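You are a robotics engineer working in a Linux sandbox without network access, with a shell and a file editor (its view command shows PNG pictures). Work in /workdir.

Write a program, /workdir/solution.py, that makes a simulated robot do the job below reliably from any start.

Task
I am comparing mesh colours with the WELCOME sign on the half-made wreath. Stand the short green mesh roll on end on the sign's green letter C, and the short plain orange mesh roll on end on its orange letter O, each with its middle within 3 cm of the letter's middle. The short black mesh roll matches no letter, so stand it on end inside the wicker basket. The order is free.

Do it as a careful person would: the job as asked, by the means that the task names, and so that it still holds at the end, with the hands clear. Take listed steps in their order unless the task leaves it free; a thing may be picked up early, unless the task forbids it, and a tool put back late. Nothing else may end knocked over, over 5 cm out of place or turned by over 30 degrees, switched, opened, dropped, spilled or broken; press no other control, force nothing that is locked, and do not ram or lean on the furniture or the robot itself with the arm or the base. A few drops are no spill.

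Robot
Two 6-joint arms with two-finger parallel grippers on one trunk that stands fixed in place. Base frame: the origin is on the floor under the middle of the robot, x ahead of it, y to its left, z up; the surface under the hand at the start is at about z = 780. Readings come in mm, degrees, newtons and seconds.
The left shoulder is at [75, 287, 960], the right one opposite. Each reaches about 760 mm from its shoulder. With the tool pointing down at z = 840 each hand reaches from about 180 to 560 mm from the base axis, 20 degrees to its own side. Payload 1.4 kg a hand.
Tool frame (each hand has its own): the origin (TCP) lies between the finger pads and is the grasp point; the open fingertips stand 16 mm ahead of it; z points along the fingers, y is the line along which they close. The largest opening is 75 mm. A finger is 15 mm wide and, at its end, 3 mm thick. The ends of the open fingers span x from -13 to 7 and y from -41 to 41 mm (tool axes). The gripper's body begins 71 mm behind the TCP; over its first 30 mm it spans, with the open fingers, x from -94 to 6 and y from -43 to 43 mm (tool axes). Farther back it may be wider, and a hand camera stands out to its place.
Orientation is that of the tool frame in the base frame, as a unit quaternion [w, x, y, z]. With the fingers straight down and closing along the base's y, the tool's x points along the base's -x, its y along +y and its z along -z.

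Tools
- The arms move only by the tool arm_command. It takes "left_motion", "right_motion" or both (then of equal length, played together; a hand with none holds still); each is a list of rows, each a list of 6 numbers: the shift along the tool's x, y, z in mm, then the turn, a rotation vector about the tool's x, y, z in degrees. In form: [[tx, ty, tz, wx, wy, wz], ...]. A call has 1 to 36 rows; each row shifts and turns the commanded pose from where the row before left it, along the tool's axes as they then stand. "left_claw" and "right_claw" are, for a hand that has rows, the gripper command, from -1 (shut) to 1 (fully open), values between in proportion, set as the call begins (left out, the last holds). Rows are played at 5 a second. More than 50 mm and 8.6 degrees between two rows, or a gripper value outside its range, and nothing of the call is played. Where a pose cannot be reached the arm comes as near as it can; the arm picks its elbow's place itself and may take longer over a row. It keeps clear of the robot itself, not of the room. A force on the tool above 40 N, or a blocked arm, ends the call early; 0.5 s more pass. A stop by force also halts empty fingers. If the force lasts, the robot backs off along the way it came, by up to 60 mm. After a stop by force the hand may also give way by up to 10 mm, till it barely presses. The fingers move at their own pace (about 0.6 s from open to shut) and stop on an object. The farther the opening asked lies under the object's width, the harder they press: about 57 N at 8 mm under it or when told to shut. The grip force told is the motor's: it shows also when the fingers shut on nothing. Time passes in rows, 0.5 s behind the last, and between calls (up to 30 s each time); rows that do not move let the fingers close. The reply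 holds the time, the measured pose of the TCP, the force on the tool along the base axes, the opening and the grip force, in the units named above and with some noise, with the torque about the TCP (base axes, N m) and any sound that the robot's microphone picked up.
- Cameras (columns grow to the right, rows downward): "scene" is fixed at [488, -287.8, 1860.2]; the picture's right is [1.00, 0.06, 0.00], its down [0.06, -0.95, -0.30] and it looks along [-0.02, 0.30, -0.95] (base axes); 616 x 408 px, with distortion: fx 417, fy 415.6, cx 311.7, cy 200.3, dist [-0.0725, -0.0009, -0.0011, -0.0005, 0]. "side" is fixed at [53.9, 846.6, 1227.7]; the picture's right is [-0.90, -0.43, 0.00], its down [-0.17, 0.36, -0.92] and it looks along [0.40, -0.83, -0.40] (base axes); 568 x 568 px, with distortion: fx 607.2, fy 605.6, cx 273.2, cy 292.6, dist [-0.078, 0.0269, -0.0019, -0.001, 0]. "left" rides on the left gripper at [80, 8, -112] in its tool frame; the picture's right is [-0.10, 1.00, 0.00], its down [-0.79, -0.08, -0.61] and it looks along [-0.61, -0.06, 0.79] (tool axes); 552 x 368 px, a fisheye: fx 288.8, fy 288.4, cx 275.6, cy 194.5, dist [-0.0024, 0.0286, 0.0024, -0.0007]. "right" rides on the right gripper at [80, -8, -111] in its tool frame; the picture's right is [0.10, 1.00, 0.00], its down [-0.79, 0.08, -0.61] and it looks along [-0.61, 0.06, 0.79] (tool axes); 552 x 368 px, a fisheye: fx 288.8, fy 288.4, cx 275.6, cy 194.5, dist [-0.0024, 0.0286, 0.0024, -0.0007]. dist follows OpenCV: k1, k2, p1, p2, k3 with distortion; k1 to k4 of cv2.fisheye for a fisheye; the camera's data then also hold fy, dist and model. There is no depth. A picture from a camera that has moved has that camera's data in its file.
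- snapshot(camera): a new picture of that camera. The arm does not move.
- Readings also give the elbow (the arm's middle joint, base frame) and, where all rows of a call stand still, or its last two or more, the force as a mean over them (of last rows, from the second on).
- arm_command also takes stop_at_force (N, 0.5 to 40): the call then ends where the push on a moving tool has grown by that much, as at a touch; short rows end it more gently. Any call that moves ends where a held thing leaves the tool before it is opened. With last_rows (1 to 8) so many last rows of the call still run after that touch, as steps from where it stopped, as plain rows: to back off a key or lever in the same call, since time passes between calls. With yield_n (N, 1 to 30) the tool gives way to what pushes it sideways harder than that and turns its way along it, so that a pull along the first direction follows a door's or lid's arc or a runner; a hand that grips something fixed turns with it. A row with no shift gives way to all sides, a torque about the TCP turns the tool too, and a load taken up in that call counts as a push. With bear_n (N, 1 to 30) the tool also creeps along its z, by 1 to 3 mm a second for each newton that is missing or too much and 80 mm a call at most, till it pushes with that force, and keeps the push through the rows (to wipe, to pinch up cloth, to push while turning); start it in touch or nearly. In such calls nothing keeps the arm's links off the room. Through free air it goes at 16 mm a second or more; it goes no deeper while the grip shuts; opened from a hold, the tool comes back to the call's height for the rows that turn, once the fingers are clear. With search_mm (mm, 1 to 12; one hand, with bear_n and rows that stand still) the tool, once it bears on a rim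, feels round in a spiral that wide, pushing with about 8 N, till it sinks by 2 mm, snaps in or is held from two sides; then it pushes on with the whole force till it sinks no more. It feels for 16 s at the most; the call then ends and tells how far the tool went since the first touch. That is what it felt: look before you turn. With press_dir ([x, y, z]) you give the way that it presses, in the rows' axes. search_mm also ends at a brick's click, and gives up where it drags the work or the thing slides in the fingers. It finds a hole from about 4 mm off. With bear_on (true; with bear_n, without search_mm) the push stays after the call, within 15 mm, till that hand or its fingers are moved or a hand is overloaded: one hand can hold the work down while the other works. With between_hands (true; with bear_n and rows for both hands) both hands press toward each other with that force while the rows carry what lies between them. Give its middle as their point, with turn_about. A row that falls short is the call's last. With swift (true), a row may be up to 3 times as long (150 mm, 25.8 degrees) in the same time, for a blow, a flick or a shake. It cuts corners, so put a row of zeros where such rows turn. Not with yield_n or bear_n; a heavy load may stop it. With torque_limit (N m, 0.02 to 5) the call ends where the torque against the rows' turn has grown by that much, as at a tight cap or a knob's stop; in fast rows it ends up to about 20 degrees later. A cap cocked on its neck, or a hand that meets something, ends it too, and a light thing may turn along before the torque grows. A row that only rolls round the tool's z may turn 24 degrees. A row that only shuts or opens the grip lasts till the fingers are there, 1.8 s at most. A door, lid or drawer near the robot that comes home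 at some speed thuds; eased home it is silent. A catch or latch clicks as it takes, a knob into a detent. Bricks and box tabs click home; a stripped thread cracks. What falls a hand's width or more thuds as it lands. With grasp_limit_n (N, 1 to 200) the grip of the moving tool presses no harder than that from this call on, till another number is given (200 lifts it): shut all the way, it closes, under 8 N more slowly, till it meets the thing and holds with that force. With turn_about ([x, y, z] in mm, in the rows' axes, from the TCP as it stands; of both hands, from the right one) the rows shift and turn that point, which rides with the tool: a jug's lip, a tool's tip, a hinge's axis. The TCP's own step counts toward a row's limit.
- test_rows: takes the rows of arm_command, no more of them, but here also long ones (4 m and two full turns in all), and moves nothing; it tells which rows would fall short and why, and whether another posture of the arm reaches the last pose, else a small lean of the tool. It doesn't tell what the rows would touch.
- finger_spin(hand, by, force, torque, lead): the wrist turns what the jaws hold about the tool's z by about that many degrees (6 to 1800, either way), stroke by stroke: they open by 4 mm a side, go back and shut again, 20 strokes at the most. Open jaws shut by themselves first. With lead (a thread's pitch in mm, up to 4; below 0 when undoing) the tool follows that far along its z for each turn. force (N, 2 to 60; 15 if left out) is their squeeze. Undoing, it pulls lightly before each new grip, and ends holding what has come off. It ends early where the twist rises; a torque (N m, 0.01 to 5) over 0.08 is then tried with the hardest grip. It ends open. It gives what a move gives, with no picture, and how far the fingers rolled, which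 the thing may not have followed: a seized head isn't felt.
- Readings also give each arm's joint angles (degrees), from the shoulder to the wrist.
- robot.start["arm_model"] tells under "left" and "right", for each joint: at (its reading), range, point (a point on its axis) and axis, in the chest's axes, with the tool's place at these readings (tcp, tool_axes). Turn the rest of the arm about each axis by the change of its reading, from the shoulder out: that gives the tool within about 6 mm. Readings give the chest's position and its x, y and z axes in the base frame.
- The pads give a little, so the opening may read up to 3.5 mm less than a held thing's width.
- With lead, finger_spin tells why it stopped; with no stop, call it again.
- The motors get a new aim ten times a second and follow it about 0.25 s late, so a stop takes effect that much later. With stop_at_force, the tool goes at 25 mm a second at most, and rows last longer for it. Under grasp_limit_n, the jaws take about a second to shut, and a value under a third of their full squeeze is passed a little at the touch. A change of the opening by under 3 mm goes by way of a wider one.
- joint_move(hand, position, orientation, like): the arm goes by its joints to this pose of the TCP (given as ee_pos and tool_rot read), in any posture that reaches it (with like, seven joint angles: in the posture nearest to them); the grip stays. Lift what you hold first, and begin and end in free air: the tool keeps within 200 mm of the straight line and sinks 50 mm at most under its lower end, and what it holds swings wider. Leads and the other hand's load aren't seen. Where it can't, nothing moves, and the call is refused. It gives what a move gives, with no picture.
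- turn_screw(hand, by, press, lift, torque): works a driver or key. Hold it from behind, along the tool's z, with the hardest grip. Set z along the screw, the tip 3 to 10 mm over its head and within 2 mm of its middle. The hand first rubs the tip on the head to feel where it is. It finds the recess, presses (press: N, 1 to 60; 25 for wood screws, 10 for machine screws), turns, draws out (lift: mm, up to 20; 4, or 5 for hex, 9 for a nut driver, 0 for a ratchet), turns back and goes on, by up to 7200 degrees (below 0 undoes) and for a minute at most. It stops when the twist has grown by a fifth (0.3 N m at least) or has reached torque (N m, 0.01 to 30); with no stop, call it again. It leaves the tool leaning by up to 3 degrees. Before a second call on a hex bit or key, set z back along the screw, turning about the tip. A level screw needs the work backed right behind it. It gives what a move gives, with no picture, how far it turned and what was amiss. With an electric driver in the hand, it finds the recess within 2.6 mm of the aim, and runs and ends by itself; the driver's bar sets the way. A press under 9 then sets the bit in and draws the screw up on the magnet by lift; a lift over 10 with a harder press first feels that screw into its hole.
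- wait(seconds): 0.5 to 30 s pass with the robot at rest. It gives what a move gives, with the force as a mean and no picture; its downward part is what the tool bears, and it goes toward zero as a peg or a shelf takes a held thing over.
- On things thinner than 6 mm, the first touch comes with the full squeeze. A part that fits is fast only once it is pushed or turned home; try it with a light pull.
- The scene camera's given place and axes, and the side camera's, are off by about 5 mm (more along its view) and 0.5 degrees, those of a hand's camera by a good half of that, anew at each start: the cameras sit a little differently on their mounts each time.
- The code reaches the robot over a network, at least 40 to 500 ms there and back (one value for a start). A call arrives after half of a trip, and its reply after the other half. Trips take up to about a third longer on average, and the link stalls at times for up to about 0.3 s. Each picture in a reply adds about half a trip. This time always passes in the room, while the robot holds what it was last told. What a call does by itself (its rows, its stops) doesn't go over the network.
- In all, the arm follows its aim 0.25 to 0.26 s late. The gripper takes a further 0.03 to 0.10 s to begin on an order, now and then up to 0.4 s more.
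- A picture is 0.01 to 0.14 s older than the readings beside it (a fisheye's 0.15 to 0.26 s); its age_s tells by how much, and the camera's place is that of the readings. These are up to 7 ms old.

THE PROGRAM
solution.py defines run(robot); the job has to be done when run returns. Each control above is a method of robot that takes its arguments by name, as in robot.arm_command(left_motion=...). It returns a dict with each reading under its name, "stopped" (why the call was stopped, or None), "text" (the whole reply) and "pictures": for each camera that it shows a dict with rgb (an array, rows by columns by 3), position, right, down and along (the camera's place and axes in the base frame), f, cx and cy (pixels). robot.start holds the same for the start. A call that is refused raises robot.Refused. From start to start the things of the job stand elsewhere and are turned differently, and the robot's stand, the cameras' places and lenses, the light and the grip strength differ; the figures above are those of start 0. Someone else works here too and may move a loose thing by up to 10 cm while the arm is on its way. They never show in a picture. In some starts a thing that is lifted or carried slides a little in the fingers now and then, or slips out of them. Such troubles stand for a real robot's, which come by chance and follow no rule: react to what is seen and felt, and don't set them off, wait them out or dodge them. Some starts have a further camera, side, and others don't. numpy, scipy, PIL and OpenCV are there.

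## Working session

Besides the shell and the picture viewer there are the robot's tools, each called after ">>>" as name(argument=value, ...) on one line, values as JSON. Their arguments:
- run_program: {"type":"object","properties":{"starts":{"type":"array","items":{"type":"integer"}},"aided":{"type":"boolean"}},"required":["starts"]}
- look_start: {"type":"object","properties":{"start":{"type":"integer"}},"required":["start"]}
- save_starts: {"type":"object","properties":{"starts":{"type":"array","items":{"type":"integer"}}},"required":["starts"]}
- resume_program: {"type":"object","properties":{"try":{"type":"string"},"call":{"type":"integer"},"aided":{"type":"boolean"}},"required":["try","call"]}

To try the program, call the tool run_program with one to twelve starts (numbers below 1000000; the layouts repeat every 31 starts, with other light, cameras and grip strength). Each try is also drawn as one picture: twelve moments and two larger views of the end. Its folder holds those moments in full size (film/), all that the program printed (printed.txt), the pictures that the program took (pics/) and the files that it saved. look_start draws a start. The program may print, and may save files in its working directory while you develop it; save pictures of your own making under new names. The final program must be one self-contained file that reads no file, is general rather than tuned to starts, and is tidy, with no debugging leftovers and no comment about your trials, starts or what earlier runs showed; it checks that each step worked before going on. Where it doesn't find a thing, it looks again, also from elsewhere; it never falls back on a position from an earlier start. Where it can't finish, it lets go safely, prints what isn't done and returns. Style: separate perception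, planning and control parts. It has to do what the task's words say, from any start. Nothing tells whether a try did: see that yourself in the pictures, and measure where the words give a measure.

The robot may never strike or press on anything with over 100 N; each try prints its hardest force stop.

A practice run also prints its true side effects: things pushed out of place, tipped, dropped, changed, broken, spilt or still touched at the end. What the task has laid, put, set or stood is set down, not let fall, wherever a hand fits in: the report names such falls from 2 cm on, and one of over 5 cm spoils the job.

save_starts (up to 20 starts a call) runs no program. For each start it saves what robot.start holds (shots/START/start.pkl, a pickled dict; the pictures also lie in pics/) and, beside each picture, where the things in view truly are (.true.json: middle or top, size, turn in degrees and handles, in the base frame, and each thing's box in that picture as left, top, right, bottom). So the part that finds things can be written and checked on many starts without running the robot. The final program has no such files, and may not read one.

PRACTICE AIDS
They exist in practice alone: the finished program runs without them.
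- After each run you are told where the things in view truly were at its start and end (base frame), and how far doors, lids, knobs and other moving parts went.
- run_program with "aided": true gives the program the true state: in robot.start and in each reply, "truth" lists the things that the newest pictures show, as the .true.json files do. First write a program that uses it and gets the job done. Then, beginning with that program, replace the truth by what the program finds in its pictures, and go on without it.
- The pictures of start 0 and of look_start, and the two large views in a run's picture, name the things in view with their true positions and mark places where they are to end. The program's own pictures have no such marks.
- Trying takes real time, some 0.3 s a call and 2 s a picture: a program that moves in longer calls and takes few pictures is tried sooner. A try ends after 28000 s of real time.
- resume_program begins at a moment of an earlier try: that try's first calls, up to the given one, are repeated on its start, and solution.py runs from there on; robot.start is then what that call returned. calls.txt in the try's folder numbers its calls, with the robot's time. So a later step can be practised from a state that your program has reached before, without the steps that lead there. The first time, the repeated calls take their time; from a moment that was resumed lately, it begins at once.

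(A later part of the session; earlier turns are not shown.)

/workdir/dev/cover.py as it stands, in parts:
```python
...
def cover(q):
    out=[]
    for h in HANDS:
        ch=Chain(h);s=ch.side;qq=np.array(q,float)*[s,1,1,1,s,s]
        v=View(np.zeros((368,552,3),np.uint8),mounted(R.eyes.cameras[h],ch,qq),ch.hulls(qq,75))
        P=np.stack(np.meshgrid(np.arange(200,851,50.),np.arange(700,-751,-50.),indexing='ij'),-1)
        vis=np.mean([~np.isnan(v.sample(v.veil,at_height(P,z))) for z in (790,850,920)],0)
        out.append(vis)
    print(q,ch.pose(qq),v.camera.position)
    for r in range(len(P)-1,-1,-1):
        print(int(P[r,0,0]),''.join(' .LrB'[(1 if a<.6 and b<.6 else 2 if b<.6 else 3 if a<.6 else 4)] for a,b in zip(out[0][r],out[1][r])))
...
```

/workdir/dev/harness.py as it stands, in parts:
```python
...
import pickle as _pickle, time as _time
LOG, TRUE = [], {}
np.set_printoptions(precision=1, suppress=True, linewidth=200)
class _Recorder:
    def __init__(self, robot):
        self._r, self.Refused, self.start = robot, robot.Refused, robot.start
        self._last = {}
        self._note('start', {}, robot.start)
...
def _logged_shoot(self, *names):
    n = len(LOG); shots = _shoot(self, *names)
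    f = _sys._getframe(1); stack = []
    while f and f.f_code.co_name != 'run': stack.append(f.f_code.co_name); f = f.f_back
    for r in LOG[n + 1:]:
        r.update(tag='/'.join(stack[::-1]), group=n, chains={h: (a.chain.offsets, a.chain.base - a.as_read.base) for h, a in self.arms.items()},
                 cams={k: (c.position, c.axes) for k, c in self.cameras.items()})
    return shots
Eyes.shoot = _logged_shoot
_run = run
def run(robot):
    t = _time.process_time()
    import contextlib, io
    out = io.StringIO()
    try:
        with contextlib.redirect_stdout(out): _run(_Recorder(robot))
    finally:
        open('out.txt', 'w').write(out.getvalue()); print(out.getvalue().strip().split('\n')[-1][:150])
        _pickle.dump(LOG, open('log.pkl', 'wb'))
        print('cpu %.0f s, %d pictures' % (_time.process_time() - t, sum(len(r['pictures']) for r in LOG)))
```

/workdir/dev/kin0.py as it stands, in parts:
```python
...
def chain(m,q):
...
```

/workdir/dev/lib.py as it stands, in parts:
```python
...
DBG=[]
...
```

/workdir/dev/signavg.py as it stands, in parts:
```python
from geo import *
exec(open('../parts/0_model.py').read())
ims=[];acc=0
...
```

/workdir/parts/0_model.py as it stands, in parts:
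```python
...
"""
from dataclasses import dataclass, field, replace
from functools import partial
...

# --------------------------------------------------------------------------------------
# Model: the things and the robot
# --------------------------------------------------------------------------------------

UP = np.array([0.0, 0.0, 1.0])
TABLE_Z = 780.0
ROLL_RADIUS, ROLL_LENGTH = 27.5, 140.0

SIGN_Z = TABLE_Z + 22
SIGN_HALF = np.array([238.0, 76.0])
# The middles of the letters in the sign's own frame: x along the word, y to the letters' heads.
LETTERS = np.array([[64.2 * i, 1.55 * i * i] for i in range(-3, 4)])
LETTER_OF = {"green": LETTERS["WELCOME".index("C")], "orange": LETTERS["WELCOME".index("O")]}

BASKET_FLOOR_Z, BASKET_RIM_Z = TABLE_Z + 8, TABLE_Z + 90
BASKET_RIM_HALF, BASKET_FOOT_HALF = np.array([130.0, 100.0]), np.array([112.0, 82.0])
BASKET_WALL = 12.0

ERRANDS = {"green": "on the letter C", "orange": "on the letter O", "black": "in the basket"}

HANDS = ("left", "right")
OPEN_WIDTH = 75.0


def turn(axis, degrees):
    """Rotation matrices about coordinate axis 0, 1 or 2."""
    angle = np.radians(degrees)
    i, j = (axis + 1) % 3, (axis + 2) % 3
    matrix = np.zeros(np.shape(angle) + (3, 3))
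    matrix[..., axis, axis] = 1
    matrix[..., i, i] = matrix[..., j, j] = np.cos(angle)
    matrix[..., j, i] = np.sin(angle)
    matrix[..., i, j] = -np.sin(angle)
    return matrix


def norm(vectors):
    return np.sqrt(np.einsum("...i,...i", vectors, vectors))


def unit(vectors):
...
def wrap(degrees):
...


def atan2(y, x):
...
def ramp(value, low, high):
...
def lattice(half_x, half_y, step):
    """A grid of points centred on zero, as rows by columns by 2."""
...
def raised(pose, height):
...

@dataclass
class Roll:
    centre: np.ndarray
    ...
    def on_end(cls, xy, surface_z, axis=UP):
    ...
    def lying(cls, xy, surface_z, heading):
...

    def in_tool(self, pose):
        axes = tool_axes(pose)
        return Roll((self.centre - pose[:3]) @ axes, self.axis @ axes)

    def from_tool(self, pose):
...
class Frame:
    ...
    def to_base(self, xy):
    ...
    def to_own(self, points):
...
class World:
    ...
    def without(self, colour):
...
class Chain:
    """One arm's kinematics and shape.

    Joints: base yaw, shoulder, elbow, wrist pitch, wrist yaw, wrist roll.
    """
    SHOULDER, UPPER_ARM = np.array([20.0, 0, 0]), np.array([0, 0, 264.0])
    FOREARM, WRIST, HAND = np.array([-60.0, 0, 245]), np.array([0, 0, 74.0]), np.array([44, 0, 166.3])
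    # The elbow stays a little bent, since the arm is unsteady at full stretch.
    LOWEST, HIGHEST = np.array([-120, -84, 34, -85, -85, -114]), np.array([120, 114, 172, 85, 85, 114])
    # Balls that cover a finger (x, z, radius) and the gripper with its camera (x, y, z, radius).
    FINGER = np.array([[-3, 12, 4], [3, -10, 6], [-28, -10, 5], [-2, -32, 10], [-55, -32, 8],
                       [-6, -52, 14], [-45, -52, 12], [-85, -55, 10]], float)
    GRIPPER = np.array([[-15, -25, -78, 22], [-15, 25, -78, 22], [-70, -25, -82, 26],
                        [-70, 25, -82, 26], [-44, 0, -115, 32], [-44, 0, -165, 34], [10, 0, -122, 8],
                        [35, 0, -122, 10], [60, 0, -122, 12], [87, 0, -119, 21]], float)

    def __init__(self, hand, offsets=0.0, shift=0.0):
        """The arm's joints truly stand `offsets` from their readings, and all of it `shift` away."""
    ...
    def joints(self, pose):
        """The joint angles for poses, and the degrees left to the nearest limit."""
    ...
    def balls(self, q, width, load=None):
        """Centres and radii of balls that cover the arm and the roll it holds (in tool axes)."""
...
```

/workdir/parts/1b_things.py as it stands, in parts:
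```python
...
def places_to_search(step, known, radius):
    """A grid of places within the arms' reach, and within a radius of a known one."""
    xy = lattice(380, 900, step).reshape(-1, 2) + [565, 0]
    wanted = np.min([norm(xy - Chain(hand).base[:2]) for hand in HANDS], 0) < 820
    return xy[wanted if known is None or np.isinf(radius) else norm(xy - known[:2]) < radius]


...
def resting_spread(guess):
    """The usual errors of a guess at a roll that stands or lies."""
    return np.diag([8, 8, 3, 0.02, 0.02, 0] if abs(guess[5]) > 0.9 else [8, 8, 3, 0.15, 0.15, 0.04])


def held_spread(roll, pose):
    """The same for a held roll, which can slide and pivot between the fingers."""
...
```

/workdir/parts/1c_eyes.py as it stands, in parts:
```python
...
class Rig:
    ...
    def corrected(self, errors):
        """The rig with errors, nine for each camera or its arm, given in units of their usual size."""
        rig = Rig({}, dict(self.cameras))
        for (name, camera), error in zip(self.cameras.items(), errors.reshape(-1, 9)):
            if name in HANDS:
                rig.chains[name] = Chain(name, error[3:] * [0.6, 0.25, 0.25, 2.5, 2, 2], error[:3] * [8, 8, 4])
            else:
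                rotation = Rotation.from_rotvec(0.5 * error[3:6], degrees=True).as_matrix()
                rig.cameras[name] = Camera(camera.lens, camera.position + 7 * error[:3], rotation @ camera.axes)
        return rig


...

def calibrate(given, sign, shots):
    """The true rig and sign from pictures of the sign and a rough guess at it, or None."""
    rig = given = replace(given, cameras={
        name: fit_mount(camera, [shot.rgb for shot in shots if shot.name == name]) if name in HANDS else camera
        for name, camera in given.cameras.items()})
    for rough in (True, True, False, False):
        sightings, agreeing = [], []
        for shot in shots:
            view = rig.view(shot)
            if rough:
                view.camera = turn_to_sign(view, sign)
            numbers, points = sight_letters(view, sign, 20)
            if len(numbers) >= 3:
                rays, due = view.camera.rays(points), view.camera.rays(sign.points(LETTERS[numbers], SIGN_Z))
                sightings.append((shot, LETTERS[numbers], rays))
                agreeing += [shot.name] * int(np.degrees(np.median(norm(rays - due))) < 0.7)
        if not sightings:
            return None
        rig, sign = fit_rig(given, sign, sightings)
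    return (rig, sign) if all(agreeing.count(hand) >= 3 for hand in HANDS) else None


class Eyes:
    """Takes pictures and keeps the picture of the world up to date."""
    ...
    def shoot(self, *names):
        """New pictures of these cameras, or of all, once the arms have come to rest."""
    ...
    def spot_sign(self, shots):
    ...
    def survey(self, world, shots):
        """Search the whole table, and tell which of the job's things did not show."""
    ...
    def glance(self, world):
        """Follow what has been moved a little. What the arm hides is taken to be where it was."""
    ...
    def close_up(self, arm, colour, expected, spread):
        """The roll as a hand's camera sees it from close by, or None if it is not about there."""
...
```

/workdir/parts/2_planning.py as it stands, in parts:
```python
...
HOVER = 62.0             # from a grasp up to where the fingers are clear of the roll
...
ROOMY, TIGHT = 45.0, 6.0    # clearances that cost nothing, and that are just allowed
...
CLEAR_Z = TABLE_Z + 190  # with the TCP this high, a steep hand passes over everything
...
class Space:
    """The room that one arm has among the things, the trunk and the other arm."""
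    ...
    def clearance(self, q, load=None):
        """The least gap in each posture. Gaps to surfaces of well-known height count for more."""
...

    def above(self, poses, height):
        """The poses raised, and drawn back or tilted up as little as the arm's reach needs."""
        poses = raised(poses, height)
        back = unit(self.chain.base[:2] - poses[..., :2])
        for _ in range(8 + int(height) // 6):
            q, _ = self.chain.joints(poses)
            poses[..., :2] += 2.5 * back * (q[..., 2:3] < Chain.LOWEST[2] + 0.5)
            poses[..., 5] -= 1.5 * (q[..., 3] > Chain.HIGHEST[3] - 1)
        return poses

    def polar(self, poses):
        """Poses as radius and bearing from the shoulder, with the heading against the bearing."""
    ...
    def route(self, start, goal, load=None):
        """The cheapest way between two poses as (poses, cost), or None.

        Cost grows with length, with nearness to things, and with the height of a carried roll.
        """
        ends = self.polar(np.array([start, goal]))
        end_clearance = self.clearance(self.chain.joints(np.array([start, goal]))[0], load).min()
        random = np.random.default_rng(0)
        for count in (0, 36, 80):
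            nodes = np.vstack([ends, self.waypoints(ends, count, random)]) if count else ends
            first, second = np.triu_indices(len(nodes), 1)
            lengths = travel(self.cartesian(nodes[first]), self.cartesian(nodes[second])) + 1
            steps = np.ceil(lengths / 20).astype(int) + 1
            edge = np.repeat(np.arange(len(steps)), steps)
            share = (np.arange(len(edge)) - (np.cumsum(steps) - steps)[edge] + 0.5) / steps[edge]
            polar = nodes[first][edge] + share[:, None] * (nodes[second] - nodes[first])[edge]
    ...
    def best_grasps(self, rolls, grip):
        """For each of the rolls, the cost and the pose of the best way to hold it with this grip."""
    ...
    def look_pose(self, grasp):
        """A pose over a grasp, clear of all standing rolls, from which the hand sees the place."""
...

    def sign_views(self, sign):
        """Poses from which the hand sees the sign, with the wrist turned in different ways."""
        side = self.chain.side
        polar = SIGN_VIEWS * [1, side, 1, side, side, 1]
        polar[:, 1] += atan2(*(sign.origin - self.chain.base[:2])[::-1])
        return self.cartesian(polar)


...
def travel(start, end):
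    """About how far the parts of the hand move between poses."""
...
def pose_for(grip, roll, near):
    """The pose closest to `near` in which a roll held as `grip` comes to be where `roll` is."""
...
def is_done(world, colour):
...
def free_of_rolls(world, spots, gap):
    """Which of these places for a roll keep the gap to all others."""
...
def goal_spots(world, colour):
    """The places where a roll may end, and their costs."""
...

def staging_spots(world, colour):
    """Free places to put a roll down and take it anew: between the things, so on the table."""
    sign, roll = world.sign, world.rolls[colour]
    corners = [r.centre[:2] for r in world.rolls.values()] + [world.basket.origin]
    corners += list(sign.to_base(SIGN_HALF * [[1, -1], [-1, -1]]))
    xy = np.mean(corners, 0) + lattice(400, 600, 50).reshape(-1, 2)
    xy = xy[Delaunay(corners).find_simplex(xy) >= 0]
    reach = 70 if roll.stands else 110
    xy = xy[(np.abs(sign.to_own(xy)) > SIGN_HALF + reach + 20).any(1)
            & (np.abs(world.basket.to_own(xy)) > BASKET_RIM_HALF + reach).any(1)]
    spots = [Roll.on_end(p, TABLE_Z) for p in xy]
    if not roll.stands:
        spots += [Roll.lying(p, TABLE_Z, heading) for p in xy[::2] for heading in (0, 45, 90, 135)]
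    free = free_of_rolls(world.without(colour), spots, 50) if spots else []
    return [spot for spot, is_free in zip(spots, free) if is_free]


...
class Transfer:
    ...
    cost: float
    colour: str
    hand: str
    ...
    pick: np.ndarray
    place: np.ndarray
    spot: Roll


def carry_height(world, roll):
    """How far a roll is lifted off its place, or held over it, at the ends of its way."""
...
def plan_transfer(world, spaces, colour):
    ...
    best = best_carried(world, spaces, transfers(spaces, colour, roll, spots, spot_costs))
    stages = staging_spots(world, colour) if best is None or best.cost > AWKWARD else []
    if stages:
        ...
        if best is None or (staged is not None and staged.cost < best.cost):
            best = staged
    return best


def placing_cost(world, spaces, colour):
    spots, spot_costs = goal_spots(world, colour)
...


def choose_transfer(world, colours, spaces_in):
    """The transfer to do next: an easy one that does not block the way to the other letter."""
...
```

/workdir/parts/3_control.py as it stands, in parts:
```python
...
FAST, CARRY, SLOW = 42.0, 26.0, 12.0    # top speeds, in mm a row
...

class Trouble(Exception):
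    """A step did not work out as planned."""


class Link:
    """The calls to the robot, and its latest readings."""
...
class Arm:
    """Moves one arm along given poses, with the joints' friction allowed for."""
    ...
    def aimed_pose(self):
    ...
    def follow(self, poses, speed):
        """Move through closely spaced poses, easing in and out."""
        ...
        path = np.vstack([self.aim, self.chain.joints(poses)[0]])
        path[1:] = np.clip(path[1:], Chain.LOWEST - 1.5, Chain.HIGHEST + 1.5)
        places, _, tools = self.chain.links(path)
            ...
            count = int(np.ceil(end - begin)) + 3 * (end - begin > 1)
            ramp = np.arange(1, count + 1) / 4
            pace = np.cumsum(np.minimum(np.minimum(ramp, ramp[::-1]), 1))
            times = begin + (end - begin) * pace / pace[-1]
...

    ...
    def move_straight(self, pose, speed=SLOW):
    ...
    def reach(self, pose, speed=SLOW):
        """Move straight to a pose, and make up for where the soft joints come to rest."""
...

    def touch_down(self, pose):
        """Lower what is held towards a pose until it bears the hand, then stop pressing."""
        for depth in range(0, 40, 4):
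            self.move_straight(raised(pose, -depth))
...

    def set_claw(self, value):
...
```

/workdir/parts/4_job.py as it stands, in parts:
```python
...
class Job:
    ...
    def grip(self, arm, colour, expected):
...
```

```bash
cd /workdir && python3 - <<'E'
p='parts/2_planning.py';s=open(p).read()
a=s.index("def staging_spots");b=s.index("@dataclass\nclass Transfer")
s=s[:a]+'''def staging_spots(world, roll):
    """Free places to put a roll down and take it anew: between the things, so on the table."""
    taken = [(world.sign, SIGN_HALF + 20)] + [(world.basket, BASKET_RIM_HALF)] * (world.basket is not None)
    corners = [other.centre[:2] for other in (roll, *world.rolls.values())]
    corners += [*world.sign.to_base(SIGN_HALF * [[1, -1], [-1, -1]]), *(frame.origin for frame, _ in taken)]
    xy = np.mean(corners, 0) + lattice(400, 600, 50).reshape(-1, 2)
    xy = xy[Delaunay(corners).find_simplex(xy) >= 0]
    for frame, half in taken:
        xy = xy[(np.abs(frame.to_own(xy)) > half + (70 if roll.stands else 110)).any(1)]
    spots = [Roll.on_end(p, TABLE_Z) for p in xy]
    if not roll.stands:
        spots += [Roll.lying(p, TABLE_Z, heading) for p in xy[::2] for heading in (0, 45, 90, 135)]
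    free = free_of_rolls(world, spots, 50) if spots else []
    return [spot for spot, is_free in zip(spots, free) if is_free]


'''+s[b:]
s=s.replace("staging_spots(world, colour) if","staging_spots(world.without(colour), roll) if")
s=s.replace('''    place: np.ndarray
    spot: Roll
''','''    place: np.ndarray
    spot: Roll
    to_goal: bool = True
''').replace("            best = staged\n","            best = staged and replace(staged, to_goal=False)\n")
s=s.replace('''def placing_cost(''','''def amend(plan, space, anywhere):
    """A transfer under way, fitted to the present grip and world. Failing that, to any free place."""
    world, origin = space.world, plan.grip.from_tool(plan.pick)
    free = [origin, *staging_spots(world, origin)]
    choices = [goal_spots(world, plan.colour) if plan.to_goal else ([plan.spot], 0),
               (free, [norm(spot.centre - origin.centre) / 100 for spot in free])]
    for spots, spot_costs in choices[anywhere:]:
        costs, places = space.best_grasps(spots, plan.grip)
        costs += spot_costs
        if np.isfinite(costs.min()):
            return replace(plan, place=places[costs.argmin()], spot=spots[costs.argmin()])
    raise Trouble(f"there is no free place for the {plan.colour} roll")


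def placing_cost(''')
s=s.replace('''    def above(self, poses, height):''','''    def admits(self, grasp):
        """Whether the hand can come down to a grasp without touching anything else."""
        q, margin = self.chain.joints(np.array([grasp, self.above(grasp, HOVER)]))
        return margin.min() > -Chain.LEEWAY and self.clearance(q).min() > TIGHT / 2

    def above(self, poses, height):''')
open(p,'w').write(s)
p='parts/3_control.py';s=open(p).read()
tr='''class Trouble(Exception):
    """A step did not work out as planned."""


'''
s=s.replace(tr,"").replace("Chain.LOWEST - 1.5, Chain.HIGHEST + 1.5","Chain.LOWEST - Chain.LEEWAY, Chain.HIGHEST + Chain.LEEWAY")
s=s.replace("ramp = np.arange","rise = np.arange").replace("np.minimum(ramp, ramp[::-1])","np.minimum(rise, rise[::-1])")
open(p,'w').write(s)
p='parts/0_model.py';s=open(p).read()
s=s.replace("def turn(axis",tr+"def turn(axis",1).replace("    # Balls that cover a finger","    LEEWAY = 1.5\n    # Balls that cover a finger")
open(p,'w').write(s)
open('parts/4_job.py','w').write('''

# --------------------------------------------------------------------------------------
# The job
# --------------------------------------------------------------------------------------

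# Postures of the left arm, mirrored for the right, in which it is out of the way and sees the table.
LOOKOUT = np.array([24.0, -22, 94, 76, -34, 68])
OTHER_LOOKOUT = np.array([-15.0, -22, 94, 78, 25, -60])
MOST_TRANSFERS = 14


class Job:
    def __init__(self, robot):
        self.link = Link(robot)
        self.arms = {hand: Arm(self.link, hand) for hand in HANDS}
        self.eyes = Eyes(self.link, self.arms)
        self.world = World()
        self.left_to_do = list(ERRANDS)

    def run(self):
        self.calibrate()
        earlier_shots, troubled = self.eyes.first_shots, False
        for count in range(MOST_TRANSFERS + 1):
            missing = self.look_round(earlier_shots, troubled)
            self.left_to_do = [c for c in ERRANDS if c in missing or not is_done(self.world, c)]
            possible = [c for c in self.left_to_do
                        if c not in missing and ("sign" if c in LETTER_OF else "basket") not in missing]
            plan = choose_transfer(self.world, possible, self.spaces)
            if count == MOST_TRANSFERS or (plan is None and (troubled or not self.left_to_do)):
                return
            earlier_shots, troubled = [], plan is None or not self.transfer(plan)

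    def spaces(self, world):
        return {hand: Space(self.arms[hand].chain, world, self.arms[other].balls())
                for hand, other in (HANDS, HANDS[::-1])}

    def space(self, arm, ignoring=None):
        return self.spaces(self.world.without(ignoring))[arm.hand]

    def go(self, arm, goal, load=None):
        found = self.space(arm).route(arm.aimed_pose, goal, load)
        if found is None:
            raise Trouble(f"there is no free way for the {arm.hand} arm")
        arm.follow(found[0], FAST if load is None else CARRY)

    def rise(self, arm, height):
        arm.move_straight(self.space(arm).above(arm.aimed_pose, height))

    def withdraw(self, lookout=LOOKOUT):
        """Take both hands straight up out of the things, and then out of the way."""
        for arm in self.arms.values():
            posture = lookout * [arm.chain.side, 1, 1, 1, arm.chain.side, arm.chain.side]
            if np.abs(arm.joints - posture).max() > 3:
                if arm.aimed_pose[2] < CLEAR_Z - 25:
                    self.rise(arm, CLEAR_Z - arm.aimed_pose[2])
                self.go(arm, arm.chain.pose(posture))

    def calibrate(self):
        """Show the sign to both hands from several sides, to learn where the hands truly are."""
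        self.withdraw()
        shots = []
        for aside in (0, 150, -150):
            fixed = self.eyes.shoot(*(name for name in self.eyes.rig.cameras if name not in HANDS))
            sign = self.eyes.spot_sign(fixed + shots)
            toward = (TABLE_MIDDLE if sign is None else sign.origin) + [0, aside]
            shots = [shot for arm in self.arms.values() for shot in self.tour(arm, toward)]
            sign = sign or self.eyes.spot_sign(shots)
            if sign and (found := fit_to_sign(self.eyes.rig, sign, fixed + shots)):
                self.eyes.rig, self.world.sign = found
                for hand, arm in self.arms.items():
                    arm.chain = self.eyes.rig.chains[hand]
                return
        raise Trouble("the sign was not found")

    def tour(self, arm, toward):
        arm.set_claw(1)
        shots = []
        for pose in self.space(arm).sign_views(toward):
            self.go(arm, pose)
            shots += self.eyes.shoot(arm.hand)
        self.withdraw()
        return shots

    def look_round(self, earlier_shots, thorough):
        """Survey the table, from a second place too if need be, and tell what does not show."""
        shots = earlier_shots + self.eyes.shoot()
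        missing = [] if thorough else self.eyes.survey(self.world, shots)
        if thorough or missing:
            self.withdraw(OTHER_LOOKOUT)
            missing = self.eyes.survey(self.world, shots + self.eyes.shoot())
            self.withdraw()
        return missing

    def transfer(self, plan):
        """Carry out a plan, end with empty hands out of the way, and tell whether all went well."""
        arm = self.arms[plan.hand]
        try:
            self.pick(arm, plan)
            self.world.rolls[plan.colour] = self.deliver(arm, plan)
            arm.set_claw(1)
            self.rise(arm, HOVER + 8)
            self.confirm(arm, plan.colour)
            return True
        except Trouble as trouble:
            print(f"While moving the {plan.colour} roll: {trouble}.")
            self.let_go(arm, plan.colour)
            return False
        finally:
            self.withdraw()

    def let_go(self, arm, colour):
        """Open the hand, after setting down right here what it has lifted."""
        if arm.holds and colour not in self.world.rolls:
            with suppress(Trouble):
                arm.touch_down(arm.aimed_pose, arm.pose[2] - TABLE_Z)
        arm.set_claw(1)

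    def confirm(self, arm, colour):
        expected = self.world.rolls[colour]
        seen = self.eyes.close_up(arm, colour, expected, resting_spread(expected.guess))
        if seen is None:
            raise Trouble("it does not show where it is expected")
        self.world.rolls[colour] = seen
        return seen

    def aim_grasp(self, arm, plan):
        """The planned grasp, moved to where the hand now sees the roll."""
        grasp = pose_for(plan.grip, self.confirm(arm, plan.colour), plan.pick)
        if norm(grasp[:3] - plan.pick[:3]) > 25 or not self.space(arm, plan.colour).admits(grasp):
            raise Trouble("the planned grasp does not suit how things now stand")
        return grasp

    def pick(self, arm, plan):
        """Take hold of the roll, looking at it anew at each stage of the approach, and lift it."""
        self.go(arm, self.space(arm).look_pose(plan.pick))
        self.eyes.glance(self.world)
        self.go(arm, self.space(arm).above(self.aim_grasp(arm, plan), HOVER))
        grasp = self.aim_grasp(arm, plan)
        arm.reach(self.space(arm).above(grasp, HOVER))
        arm.reach(grasp)
        grasp = self.aim_grasp(arm, plan)
        if norm(grasp[:3] - arm.pose[:3]) > 4:
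            arm.reach(grasp)
        arm.set_claw(-1)
        if not arm.holds:
            raise Trouble("the fingers did not close on it")
        self.rise(arm, carry_height(self.world, self.world.rolls.pop(plan.colour)))

    def check_grip(self, arm, plan):
        """The plan, with the grip brought up to date if the roll has slid in the fingers."""
        expected = plan.grip.from_tool(arm.pose)
        spread = held_spread(expected, arm.pose)
        seen = (self.eyes.close_up(arm, plan.colour, expected, spread)
                or self.eyes.close_up(arm, plan.colour, expected, 3 * spread))
        if not arm.holds:
            raise Trouble("it is no longer in the fingers")
        if seen is None or seen.distance_to(expected) < 12:
            return plan
        return replace(plan, grip=seen.in_tool(arm.pose))

    def deliver(self, arm, plan):
        """Carry the roll until it rests on its spot, or else on a free one, and tell where it rests."""
        for attempt in range(7):
            anywhere = attempt > 4
            try:
                plan = amend(self.check_grip(arm, plan), self.space(arm), anywhere)
                place = plan.place
                self.go(arm, self.space(arm).above(place, carry_height(self.world, plan.spot)), plan.grip)
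                self.eyes.glance(self.world)
                plan = amend(self.check_grip(arm, plan), self.space(arm), anywhere)
                if travel(place, plan.place) > 15:
                    continue
                arm.reach(raised(plan.place, 12))
                arm.touch_down(raised(arm.aimed_pose, -12), 36)
                plan = self.check_grip(arm, plan)
                rest = plan.grip.from_tool(arm.pose)
                if rest.distance_to(plan.spot) < 20:
                    return plan.spot
                raise Trouble("it does not rest as planned")
            except Trouble as trouble:
                if not arm.holds:
                    raise
                print(f"Trying again to set the {plan.colour} roll down: {trouble}.")
                self.rise(arm, np.clip(plan.place[2] + carry_height(self.world, plan.spot) - arm.pose[2], 10, 120))
        raise Trouble("it could not be brought to rest")


def run(robot):
    job = Job(robot)
    try:
        job.run()
    except Trouble as trouble:
        print(f"Stopped: {trouble}.")
    for colour in job.left_to_do:
        print(f"Not done: the {colour} roll was not seen standing {ERRANDS[colour]}.")
    if not job.left_to_do:
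        print("Done: all three rolls stand in their places.")
''')
import re
p='parts/1c_eyes.py';s=open(p).read();s=s.replace("def calibrate(given","def fit_to_sign(given");open(p,'w').write(s)
p='parts/0_model.py';s=open(p).read()
s=s.replace("TABLE_Z = 780.0\n","TABLE_Z = 780.0\nTABLE_MIDDLE = np.array([565.0, 0.0])    # of the part that the arms reach\n")
s=s.replace('''    def in_tool(self''','''    def distance_to(self, other):
        """How far an end of this roll is at most from the other's."""
        return norm(self.centre - other.centre) + ROLL_LENGTH / 2 * norm(np.cross(self.axis, other.axis))

    def in_tool(self''')
open(p,'w').write(s)
p='parts/1b_things.py';s=open(p).read();s=s.replace("+ [565, 0]","+ TABLE_MIDDLE").replace("[8, 8, 3, 0.02, 0.02, 0]","[8, 8, 3.5, 0.012, 0.012, 0]");open(p,'w').write(s)
p='parts/2_planning.py';s=open(p).read()
s=s.replace('''    def sign_views(self, sign):
        """Poses from which the hand sees the sign, with the wrist turned in different ways."""''','''    def sign_views(self, place):
        """Poses from which the hand sees a far place, with the wrist turned in different ways."""''').replace("(sign.origin - self.chain.base[:2])","(place - self.chain.base[:2])")
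s=s.replace('''        ends = self.polar(np.array([start, goal]))
        end_clearance = self.clearance(self.chain.joints(np.array([start, goal]))[0], load).min()
''','''        postures = np.clip(self.chain.joints(np.array([start, goal]))[0], Chain.LOWEST + 0.3, Chain.HIGHEST - 0.3)
        ends, end_clearance = self.polar(self.chain.pose(postures)), self.clearance(postures, load).min()
''')
open(p,'w').write(s)
p='parts/0_model.py';s=open(p).read();s=s.replace("from dataclasses","from contextlib import suppress\nfrom dataclasses");open(p,'w').write(s)
p='dev/harness.py';s=open(p).read()
s=s.replace("self.cameras.items()","self.rig.cameras.items()")
s=s.replace("_run = run\n",'''DBG = []
def _tr(c):
    t = TRUE.get(f'narrow {c} mesh roll')
    return t and np.array(t['centre'])
def _world_line(w):
    o = ['%s %s%s' % (c, r.centre - (0 if _tr(c) is None else _tr(c)), '' if r.stands else ' LYING %.0f' % atan2(r.axis[1], r.axis[0])) for c, r in w.rolls.items()]
    if w.basket: o.append('basket %s' % (np.r_[w.basket.origin - TRUE['basket']['top'][:2], wrap(2 * (w.basket.yaw - TRUE['basket']['yaw'])) / 2] if 'basket' in TRUE else np.r_[w.basket.origin, w.basket.yaw]))
    return ' '.join(o) + ' sign %s' % np.r_[w.sign.origin - TRUE.get('welcome sign', {'centre': [0, 0]})['centre'][:2], w.sign.yaw]
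def _wrap(cls, name, after):
    f = getattr(cls, name)
    def g(self, *a):
        import copy
        DBG.clear(); before = copy.deepcopy([x for x in a if isinstance(x, (World, Transfer))])
        r = f(self, *a); after(self, a, r, before); return r
    setattr(cls, name, g)
def _after_survey(tag):
    def after(self, a, r, before):
        import dataclasses
        LOG[-1].update(world_before=dataclasses.asdict(before[0]), world=dataclasses.asdict(a[0]))
        print(len(LOG) - 1, tag, r, _world_line(a[0]), '|', ' / '.join(' '.join('%.1f' % x[1] for x in d) for d in DBG))
    return after
_wrap(Eyes, 'survey', _after_survey('survey')); _wrap(Eyes, 'glance', _after_survey('glance'))
def _after_close(self, a, r, before):
    LOG[-1].update(colour=a[1], guess=a[2].guess, spread=a[3], seen=r and r.guess)
    B = turn(2, a[0].pose[3])
    print(len(LOG) - 1, ' close', LOG[-1]['tag'].split('/')[1], a[1], '%.2f' % DBG[-1], r and 'moved %.1f %s tilt %s' % (r.distance_to(a[2]), (r.centre - a[2].centre) @ B, np.degrees((r.axis - a[2].axis) @ B)), r and _tr(a[1]) is not None and 'err %s' % ((r.centre - _tr(a[1])) @ B))
_wrap(Eyes, 'close_up', _after_close)
_transfer = Job.transfer
def transfer(self, plan):
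    print(len(LOG) - 1, 'PLAN', plan.colour, plan.hand, round(plan.cost, 1), plan.pick, plan.place, plan.to_goal, self.world.sign.to_own(plan.spot.foot))
    return _transfer(self, plan)
Job.transfer = transfer
_run = run
''')
s=s.replace("stack.append(f.f_code.co_name); f = f.f_back","stack += [f.f_code.co_name] * (f.f_code.co_name not in stack + ['g']); f = f.f_back")
s=s.replace("print(out.getvalue().strip().split('\\n')[-1][:150])","print('\\n'.join(l[:150] for l in out.getvalue().strip().split('\\n') if not l[:1].isdigit()))")
s=s.replace("self._r, self.Refused, self.start = robot, robot.Refused, robot.start","self._r, self.Refused, self.start = robot, robot.Refused, robot.start\n        if NO_SIDE: self.start = {**robot.start, 'pictures': {k: v for k, v in robot.start['pictures'].items() if k != 'side'}}").replace("LOG, TRUE = [], {}","LOG, TRUE, NO_SIDE = [], {}, False")
open(p,'w').write(s)
E
cd dev; sed -i 's/mounted(R.eyes.cameras\[h\],ch,qq)/R.eyes.rig.cameras[h].moved(ch.links(qq)[0][-1],ch.links(qq)[2])/' cover.py; python3 cover.py "[[-15,-22,94,78,25,-60],[-10,-26,100,84,15,-40]]"
```

```text
[-15, -22, 94, 78, 25, -60] [ 298.1 -273.2 1118.   -47.1   14.5   54.2] [ 197.5 -188.9 1156.6]
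850 LLLLLLLLLLLLBBBBBrrrrrrrrrrrrr
800 LLLLLLLLLLLLBBBBBrrrrrrrrrrrrr
750 LLLLLLLLLLLLLBBrrrrrrrrrrrrrrr
700 LLLLLLLLLLLLLLBrrrrrrrrrrrrrrr
650 LLLLLLLLLLLLLL.rrrrrrrrrrrrrrr
600 LLLLLLLLLLLLL...rrrrrrrrrrrrr.
550 .LLLLLLLLLL......rrrrrrrrrrr..
500 LLLLLLLLLL.........rrrrrrrrrrr
450 LLLLLLLLL...........rrrrrrrrrr
400 LLLLLLLL.............rrrrrrrrr
350 LLLLLLLL.............rrrrrrrrr
300 LLLLLLL...............rrrrrrrr
250 LLLLLL................rrrrrrrr
200 LLLLLL.................rrrrrrr
[-10, -26, 100, 84, 15, -40] [ 242.6 -283.8 1085.5  -32.2    3.3   63.8] [ 134.6 -227.3 1147.7]
850 LLLLLL...LBBBBBBBBBr...rrrrrrr
800 LLLLLLL..LLBBBBBBBrr..rrrrrrrr
750 LLLLLLL..LLBBBBBBBrr..rrrrrrrr
700 LLLLLLL..LLBBBBBBrrr..rrrrrrr.
650 .LLLLLLL.LLLBBBBBrrr.rrrrrrr..
600 .LLLLLLLLLLLBBBBBrrrrrrrrrrr..
550 ..LLLLLLLLLLLBBBrrrrrrrrrrr...
500 ...LLLLLLLLLLBBBrrrrrrrrrr...r
450 LL..LLLLLLLLLBBBrrrrrrrrr.rrrr
400 LLLLLLLLLLLLLBBrrrrrrrrrrrrrrr
350 LLLLLLLLLLLLLL.rrrrrrrrrrrrrrr
300 LLLLLLLLLL.........rrrrrrrrrrr
250 LLLLLLLL.............rrrrrrrrr
200 LLLLLLL...............rrrrrrrr
```

```bash
cd /workdir && sed -i 's/\[-15.0, -22, 94, 78, 25, -60\]/[-10.0, -26, 100, 82, 15, -30]/' parts/4_job.py && python3 - <<'E'
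p='parts/3_control.py';s=open(p).read()
s=s.replace('''    def touch_down(self, pose):
        """Lower what is held towards a pose until it bears the hand, then stop pressing."""
        for depth in range(0, 40, 4):''','''    def touch_down(self, pose, farthest):
        """Lower what is held to a pose and on until it bears the hand, then stop pressing."""
        for depth in np.arange(0, farthest, 4):''')
open(p,'w').write(s)
E
cat > build.sh <<'E'
#!/bin/bash
cd /workdir; cat parts/*.py "$@" > solution.py; python3 -c "import solution"; wc -l solution.py
E
chmod +x build.sh; ./build.sh dev/harness.py
```

```text
1602 solution.py
```

>>> run_program(starts=[76,77], aided=true)

```text
start 76: the program ran to its end; ended at 279 s after 172 calls; force stops 0; side effects: none; picture: runs/014_start76/film.png
truly, at the start (base frame, mm): narrow black mesh roll middle [450.0, 112.0, 850.0], turned -107.0 degrees; basket top [411.0, 380.0, 788.0], turned 69.0 degrees; narrow green mesh roll middle [407.0, 21.0, 850.0], turned -178.0 degrees; welcome sign middle [763.0, 22.0, 801.0], turned -84.0 degrees; narrow orange mesh roll middle [444.0, -169.0, 850.0], turned -167.0 degrees; sign face top [775.0, -99.0, 803.0], turned -85.0 degrees; narrow white mesh roll middle [332.0, -350.0, 850.0], turned -90.0 degrees; curl basket middle [411.0, 380.0, 825.0], turned 69.0 degrees
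truly, at the end (base frame, mm): narrow black mesh roll middle [412.0, 391.0, 858.0], turned -118.0 degrees; basket top [411.0, 380.0, 788.0], turned 69.0 degrees; narrow green mesh roll middle [756.0, 30.0, 873.0], turned -178.0 degrees; welcome sign middle [763.0, 22.0, 801.0], turned -84.0 degrees; narrow orange mesh roll middle [762.0, -57.0, 873.0], turned -167.0 degrees; sign face top [775.0, -99.0, 803.0], turned -85.0 degrees; narrow white mesh roll middle [332.0, -350.0, 850.0], turned -90.0 degrees; curl basket middle [411.0, 380.0, 825.0], turned 69.0 degrees
Done: all three rolls stand in their places.
cpu 101 s, 75 pictures

start 77: the program ran to its end; ended at 326 s after 174 calls; force stops 0; side effects: none; picture: runs/014_start77/film.png
truly, at the start (base frame, mm): narrow black mesh roll middle [476.0, -10.0, 850.0], turned 101.0 degrees; basket top [419.0, 244.0, 788.0], turned -88.0 degrees; narrow green mesh roll middle [474.0, -110.0, 850.0], turned 17.0 degrees; welcome sign middle [763.0, -28.0, 801.0], turned -84.0 degrees; narrow orange mesh roll middle [307.0, -181.0, 850.0], turned -10.0 degrees; sign face top [774.0, -149.0, 803.0], turned -85.0 degrees; curl basket middle [419.0, 244.0, 825.0], turned -88.0 degrees; narrow white mesh roll middle [354.0, -400.0, 850.0], turned -90.0 degrees
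truly, at the end (base frame, mm): narrow black mesh roll middle [420.0, 240.0, 858.0], turned 113.0 degrees; basket top [419.0, 244.0, 788.0], turned -88.0 degrees; narrow green mesh roll middle [755.0, -18.0, 873.0], turned 22.0 degrees; welcome sign middle [763.0, -28.0, 801.0], turned -84.0 degrees; narrow orange mesh roll middle [777.0, -101.0, 873.0], turned -64.0 degrees; sign face top [774.0, -149.0, 803.0], turned -85.0 degrees; narrow white mesh roll middle [354.0, -400.0, 850.0], turned -90.0 degrees; curl basket middle [419.0, 244.0, 825.0], turned -88.0 degrees
Done: all three rolls stand in their places.
cpu 105 s, 75 pictures
```

```bash
cd /workdir && sed 's/  */ /g' runs/014_start76/out.txt; sed 's/  */ /g' runs/014_start77/out.txt | grep -v "survey\|glance" | cut -c1-130
```

```text
40 survey [] green [-5.6 0.9 -0.8] orange [-5.4 -1.5 -1.1] black [-3.7 2.5 0.1] white [-8.6 -0.4 1.5] basket [ 1. 13.8 -2.5] sign [ -0.5 -1. -84.6] | 4.4 4.5 4.5 4.5 / 8.2 3.0 2.4 2.9 / 6.4 6.4 1.0 0.8 / 6.5 6.5 1.3 2.2 / 2.9 2.3 1.6 1.5
40 PLAN orange right 2.8 [ 433.6 -172. 888.8 18. -0.2 14.7] [759.8 -56.8 912.7 18. 0.1 13. ] True [75.2 -1.4]
46 glance None green [-5.6 0.9 -0.8] orange [-5.4 -1.5 -1.1] black [-3.7 2.5 0.1] white [-8.6 -0.4 1.5] basket [ 1. 13.8 -2.5] sign [ -0.5 -1. -84.6] | 1.7 1.7 1.7 1.7 1.6 / 4.0 1.9 1.8 3.9 4.1 / 2.2 2.1 0.4 2.1 2.2 / 3.0 3.0 1.1 1.3 3.0 / 1.4 1.4 1.2 0.9 1.4
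48 close pick orange 0.66 moved 9.4 [ 8.6 -0.4 -0.4] tilt [ 0. -0.7 -0. ] err [ 3. -0.1 -1.6]
51 close pick orange 0.80 moved 4.2 [ 3. -1.6 -0.2] tilt [-0.1 -0.7 -0. ] err [ 6. -1.7 -1.7]
55 close pick orange 0.85 moved 3.3 [-0.9 0.6 -2.2] tilt [0.5 0.4 0. ] err [ 5. -1.2 -3.9]
59 close deliver orange 0.83 moved 3.8 [-1.2 -0.5 -2.1] tilt [0.9 0.5 0. ] err [ 5.1 -2.8 -3.8]
65 glance None green [-5.6 0.9 -0.8] black [-3.7 2.5 0.1] white [-8.6 -0.4 1.5] basket [ 1. 13.8 -2.5] sign [ -0.5 -1. -84.6] | 1.6 1.6 1.6 1.6 1.6 / 3.9 1.6 1.4 3.8 3.9 / 3.2 3.2 1.2 1.4 3.2 / 1.5 1.4 1.3 0.8 1.4
67 close deliver orange 0.83 moved 10.6 [-3. 0.3 -6.2] tilt [2.9 0.8 0. ] err [5.9 0.2 1.1]
74 close deliver orange 0.82 moved 4.0 [-1. -0.6 -2.7] tilt [0.6 0.6 0. ] err [ 6.2 0.8 -1.1]
78 close confirm orange 0.84 moved 6.4 [ 4.6 -2.8 1.8] tilt [-0.1 0.6 -0. ] err [ 8.9 -1.9 1.7]
84 survey [] green [-5.6 0.9 -0.8] black [-3.7 2.5 0.1] white [-8.6 -0.4 1.5] orange [-5.1 -0.8 -1.7] basket [ 1. 13.8 -2.5] sign [ -0.5 -1. -84.6] | 2.3 2.3 2.4 2.3 2.3 / 4.8 1.5 1.8 1.9 4.8 / 3.2 2.6 1.4 1.6 3.0 / 3.5 3.5 0.8 1.3 3.5 / 1.7 1.2 1.1 1.0 1.7
84 PLAN black left 3.7 [441.5 111.9 890. 30. -0.2 79.3] [407.2 392.2 898. 18. 0. 80. ] True [-403.9 -314.1]
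90 glance None green [-5.6 0.9 -0.8] black [-3.7 2.5 0.1] white [-8.6 -0.4 1.5] orange [-5.1 -0.8 -1.7] basket [ 1. 13.8 -2.5] sign [ -0.5 -1. -84.6] | 2.8 2.7 2.7 2.8 2.7 / 4.2 1.4 1.5 1.1 4.2 / 2.3 0.8 2.3 2.2 2.3 / 1.2 1.2 0.8 0.3 1.2 / 3.5 2.0 3.2 2.1 3.5
92 close pick black 0.48 moved 6.6 [ 2.6 -0.1 -3.4] tilt [ 1.7 -0.7 -0. ] err [ 0.7 4. -3.3]
95 close pick black 0.48 moved 2.3 [1.4 0.3 1.5] tilt [-0.1 0.1 0. ] err [ 2. 4.3 -1.8]
99 close pick black 0.49 moved 1.9 [-0.6 -0. 1.6] tilt [-0.1 -0.1 0. ] err [ 1.4 4.3 -0.2]
103 close deliver black 0.36 moved 4.5 [ 3.9 0.9 -1.2] tilt [ 0.3 -0.1 -0. ] err [ 7.1 5.3 -1. ]
109 glance None green [-5.6 0.9 -0.8] white [-8.6 -0.4 1.5] orange [-5.1 -0.8 -1.7] basket [ 1. 13.8 -2.5] sign [ -0.5 -1. -84.6] | 2.5 2.5 2.5 2.5 2.5 / 3.4 1.4 1.4 1.4 3.4 / 1.1 1.1 0.8 0.4 1.2 / 3.1 1.8 2.9 1.7 3.2
111 close deliver black 0.38 moved 5.0 [3.1 1.1 2.4] tilt [-0.7 0.1 -0. ] err [5.3 3.2 1.4]
119 close deliver black 0.32 moved 1.5 [1.2 0.3 0.3] tilt [-0.1 0. -0. ] err [ 1.3 3.3 -2.5]
123 close confirm black 0.49 moved 3.6 [-2.3 -0.2 -0. ] tilt [ 0.1 -1.1 -0. ] err [-1.4 2.4 -0. ]
129 survey [] green [-5.6 0.9 -0.8] white [-8.6 -0.4 1.5] orange [-5.1 -0.8 -1.7] black [-2.1 1.9 -0. ] basket [ 1. 13.8 -2.5] sign [ -0.5 -1. -84.6] | 2.3 2.3 2.3 2.3 2.3 / 4.8 1.8 1.4 1.8 4.8 / 3.2 2.7 1.8 1.4 3.2 / 2.4 1.9 0.7 0.6 2.4 / 1.7 1.2 1.1 1.0 1.7
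129 PLAN green left 3.8 [397.8 25.2 889.2 -42. -0.1 15.2] [751.2 36.5 912.7 -42. 0.7 13.1] True [-11. -3.]
135 glance None green [-5.6 0.9 -0.8] white [-8.6 -0.4 1.5] orange [-5.1 -0.8 -1.7] black [-2.1 1.9 -0. ] basket [ 1. 13.8 -2.5] sign [ -0.5 -1. -84.6] | 1.9 1.9 1.9 1.9 1.9 / 3.1 1.2 1.2 3.1 3.1 / 1.3 1.3 1.3 0.4 1.3 / 3.3 1.9 2.9 2.1 3.3 / 2.0 1.3 2.0 1.0 2.0
137 close pick green 0.54 moved 6.9 [5.4 3.2 1.5] tilt [ 0.3 0. -0. ] err [0.7 0.2 0.7]
140 close pick green 0.67 moved 3.2 [1.8 1.6 1.6] tilt [ 0.2 0. -0. ] err [2.5 1.8 2.3]
144 close pick green 0.71 moved 2.6 [-1.5 -0.3 0.4] tilt [ 0.7 0.4 -0. ] err [1. 1.5 2.7]
148 close deliver green 0.63 moved 6.1 [-0.6 -0.3 3.7] tilt [ 1.9 0.3 -0.1] err [1.5 1.4 4.7]
154 glance None white [-8.6 -0.4 1.5] orange [-5.1 -0.8 -1.7] black [-2.1 1.9 -0. ] basket [ 1. 13.8 -2.5] sign [ -0.5 -1. -84.6] | 2.1 2.1 2.0 2.1 2.1 / 1.0 1.0 0.4 0.2 1.0 / 1.8 0.5 1.2 1.6 1.9 / 2.5 1.8 2.5 1.2 2.5
156 close deliver green 0.61 moved 8.1 [-3.9 -0.9 1.6] tilt [3.1 0.6 0. ] err [-0.9 2.6 2.8]
162 close deliver green 0.55 moved 3.4 [ 0.1 -0.3 2.9] tilt [0.4 0.1 0. ] err [3.8 1.9 4.3]
166 close confirm green 0.54 moved 7.1 [4.3 0.3 4.3] tilt [0.5 0.7 0. ] err [2.7 2.4 4.3]
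172 survey [] white [-8.6 -0.4 1.5] orange [-5.1 -0.8 -1.7] black [-2.1 1.9 -0. ] green [ 3.6 -0.1 4.3] basket [ 1. 13.8 -2.5] sign [ -0.5 -1. -84.6] | 2.4 2.4 2.4 2.4 2.3 / 3.4 1.9 3.4 1.8 3.3 / 3.1 2.9 1.7 1.4 3.1 / 2.4 1.9 2.3 0.7 2.4 / 1.6 1.1 1.1 1.0 1.6
Done: all three rolls stand in their places.
40 PLAN orange right 3.9 [ 300.3 -188.3 889. 66. -0.3 15.8] [ 765.6 -107.4 912. 12. 0. 15. ] True [75.2 1.6]
48 close pick orange 0.81 moved 8.8 [4.9 3.8 4.7] tilt [ 0. -0.8 -0. ] err [-0. 6.7 3.5]
51 close pick orange 0.82 moved 5.9 [-3.3 -2.7 -1.9] tilt [-0.3 1. 0. ] err [-3.3 4. 1.7]
55 close pick orange 0.78 moved 3.2 [ 1. 1. -0.8] tilt [ 1.2 -0.4 -0. ] err [-2.2 5. 0.9]
59 close deliver orange 0.68 moved 2.3 [ 0.3 0.6 -0.5] tilt [-1. -0.6 0. ] err [-3.2 4.4 -1.1]
67 close deliver orange 0.81 moved 4.5 [2. 2.2 1.4] tilt [-0.5 -0.8 -0. ] err [-2.3 -1.8 3.6]
74 close deliver orange 0.82 moved 4.2 [1.1 2.1 1.7] tilt [ 0.1 -1. -0. ] err [-3. -2.9 5.1]
78 close confirm orange 0.82 moved 8.0 [5.3 0.1 5. ] tilt [-0.1 0.6 -0. ] err [-2.2 -3.8 4. ]
84 PLAN black left 5.1 [468.9 -9.1 888.9 -12. 2.6 25.4] [409.2 241.2 898. -0. 0. 25. ] True [-303.9 -320.9]
92 close pick black 0.54 moved 3.1 [ 0.3 -2.7 0.8] tilt [0.2 0.1 0. ] err [-2.1 -1.5 -0.3]
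95 close pick black 0.71 moved 6.1 [ 1.2 -2.3 2.6] tilt [0.1 2.1 0.1] err [-0.9 -3.7 2.3]
99 close pick black 0.73 moved 3.6 [0.6 2.2 0.2] tilt [-0.7 0.9 0. ] err [-0.3 -1.6 2.4]
103 close deliver black 0.62 moved 1.4 [ 0. -0.3 0.6] tilt [-0.3 -0.6 -0. ] err [ 0.7 -1.8 4.1]
111 close deliver black 0.66 moved 1.8 [0.3 0.1 0.8] tilt [-0.2 -0.7 -0. ] err [1.8 0.9 2.9]
119 close deliver black 0.60 moved 1.7 [-0.2 -0.2 0.2] tilt [ 0.9 -0.5 0. ] err [0.5 0.4 1.8]
123 close confirm black 0.73 moved 8.3 [ 8. -1. 0.9] tilt [-0.2 -0.1 -0. ] err [2.2 0.2 0.9]
129 PLAN green left 9.1 [ 466.2 -109.1 887.8 -42. -0.6 10.4] [747.3 -19.6 912.8 -36. 1.7 8.9] True [-11. -6.]
137 close pick green 0.63 moved 5.0 [ 3.5 -1.4 2.4] tilt [-0.5 0.1 -0. ] err [ 1.8 -6.4 0.1]
140 close pick green 0.77 moved 4.4 [ 0.3 -0.9 3.8] tilt [-0.1 -0.4 0. ] err [ 2.2 -7.4 3.9]
144 close pick green 0.80 moved 2.5 [-1. 0.3 2. ] tilt [-0. 0.2 -0. ] err [ 1.2 -7.1 5.9]
148 close deliver green 0.76 moved 7.4 [ 0.3 -0.5 4.6] tilt [ 2.3 -0.3 -0.1] err [ 2.9 -6.1 10.6]
157 close deliver green 0.79 moved 4.2 [-3.6 -0.7 -1.7] tilt [ 0. -0.2 -0. ] err [ 0.7 -2. 4. ]
164 close deliver green 0.76 moved 4.3 [-3.2 -1. -2.2] tilt [0.2 0.1 0. ] err [ 1. -1.6 4.6]
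168 close confirm green 0.78 moved 8.0 [0.7 3.9 6.3] tilt [0.2 0.4 0. ] err [ 1.1 -0.8 6.2]
Done: all three rolls stand in their places.
```

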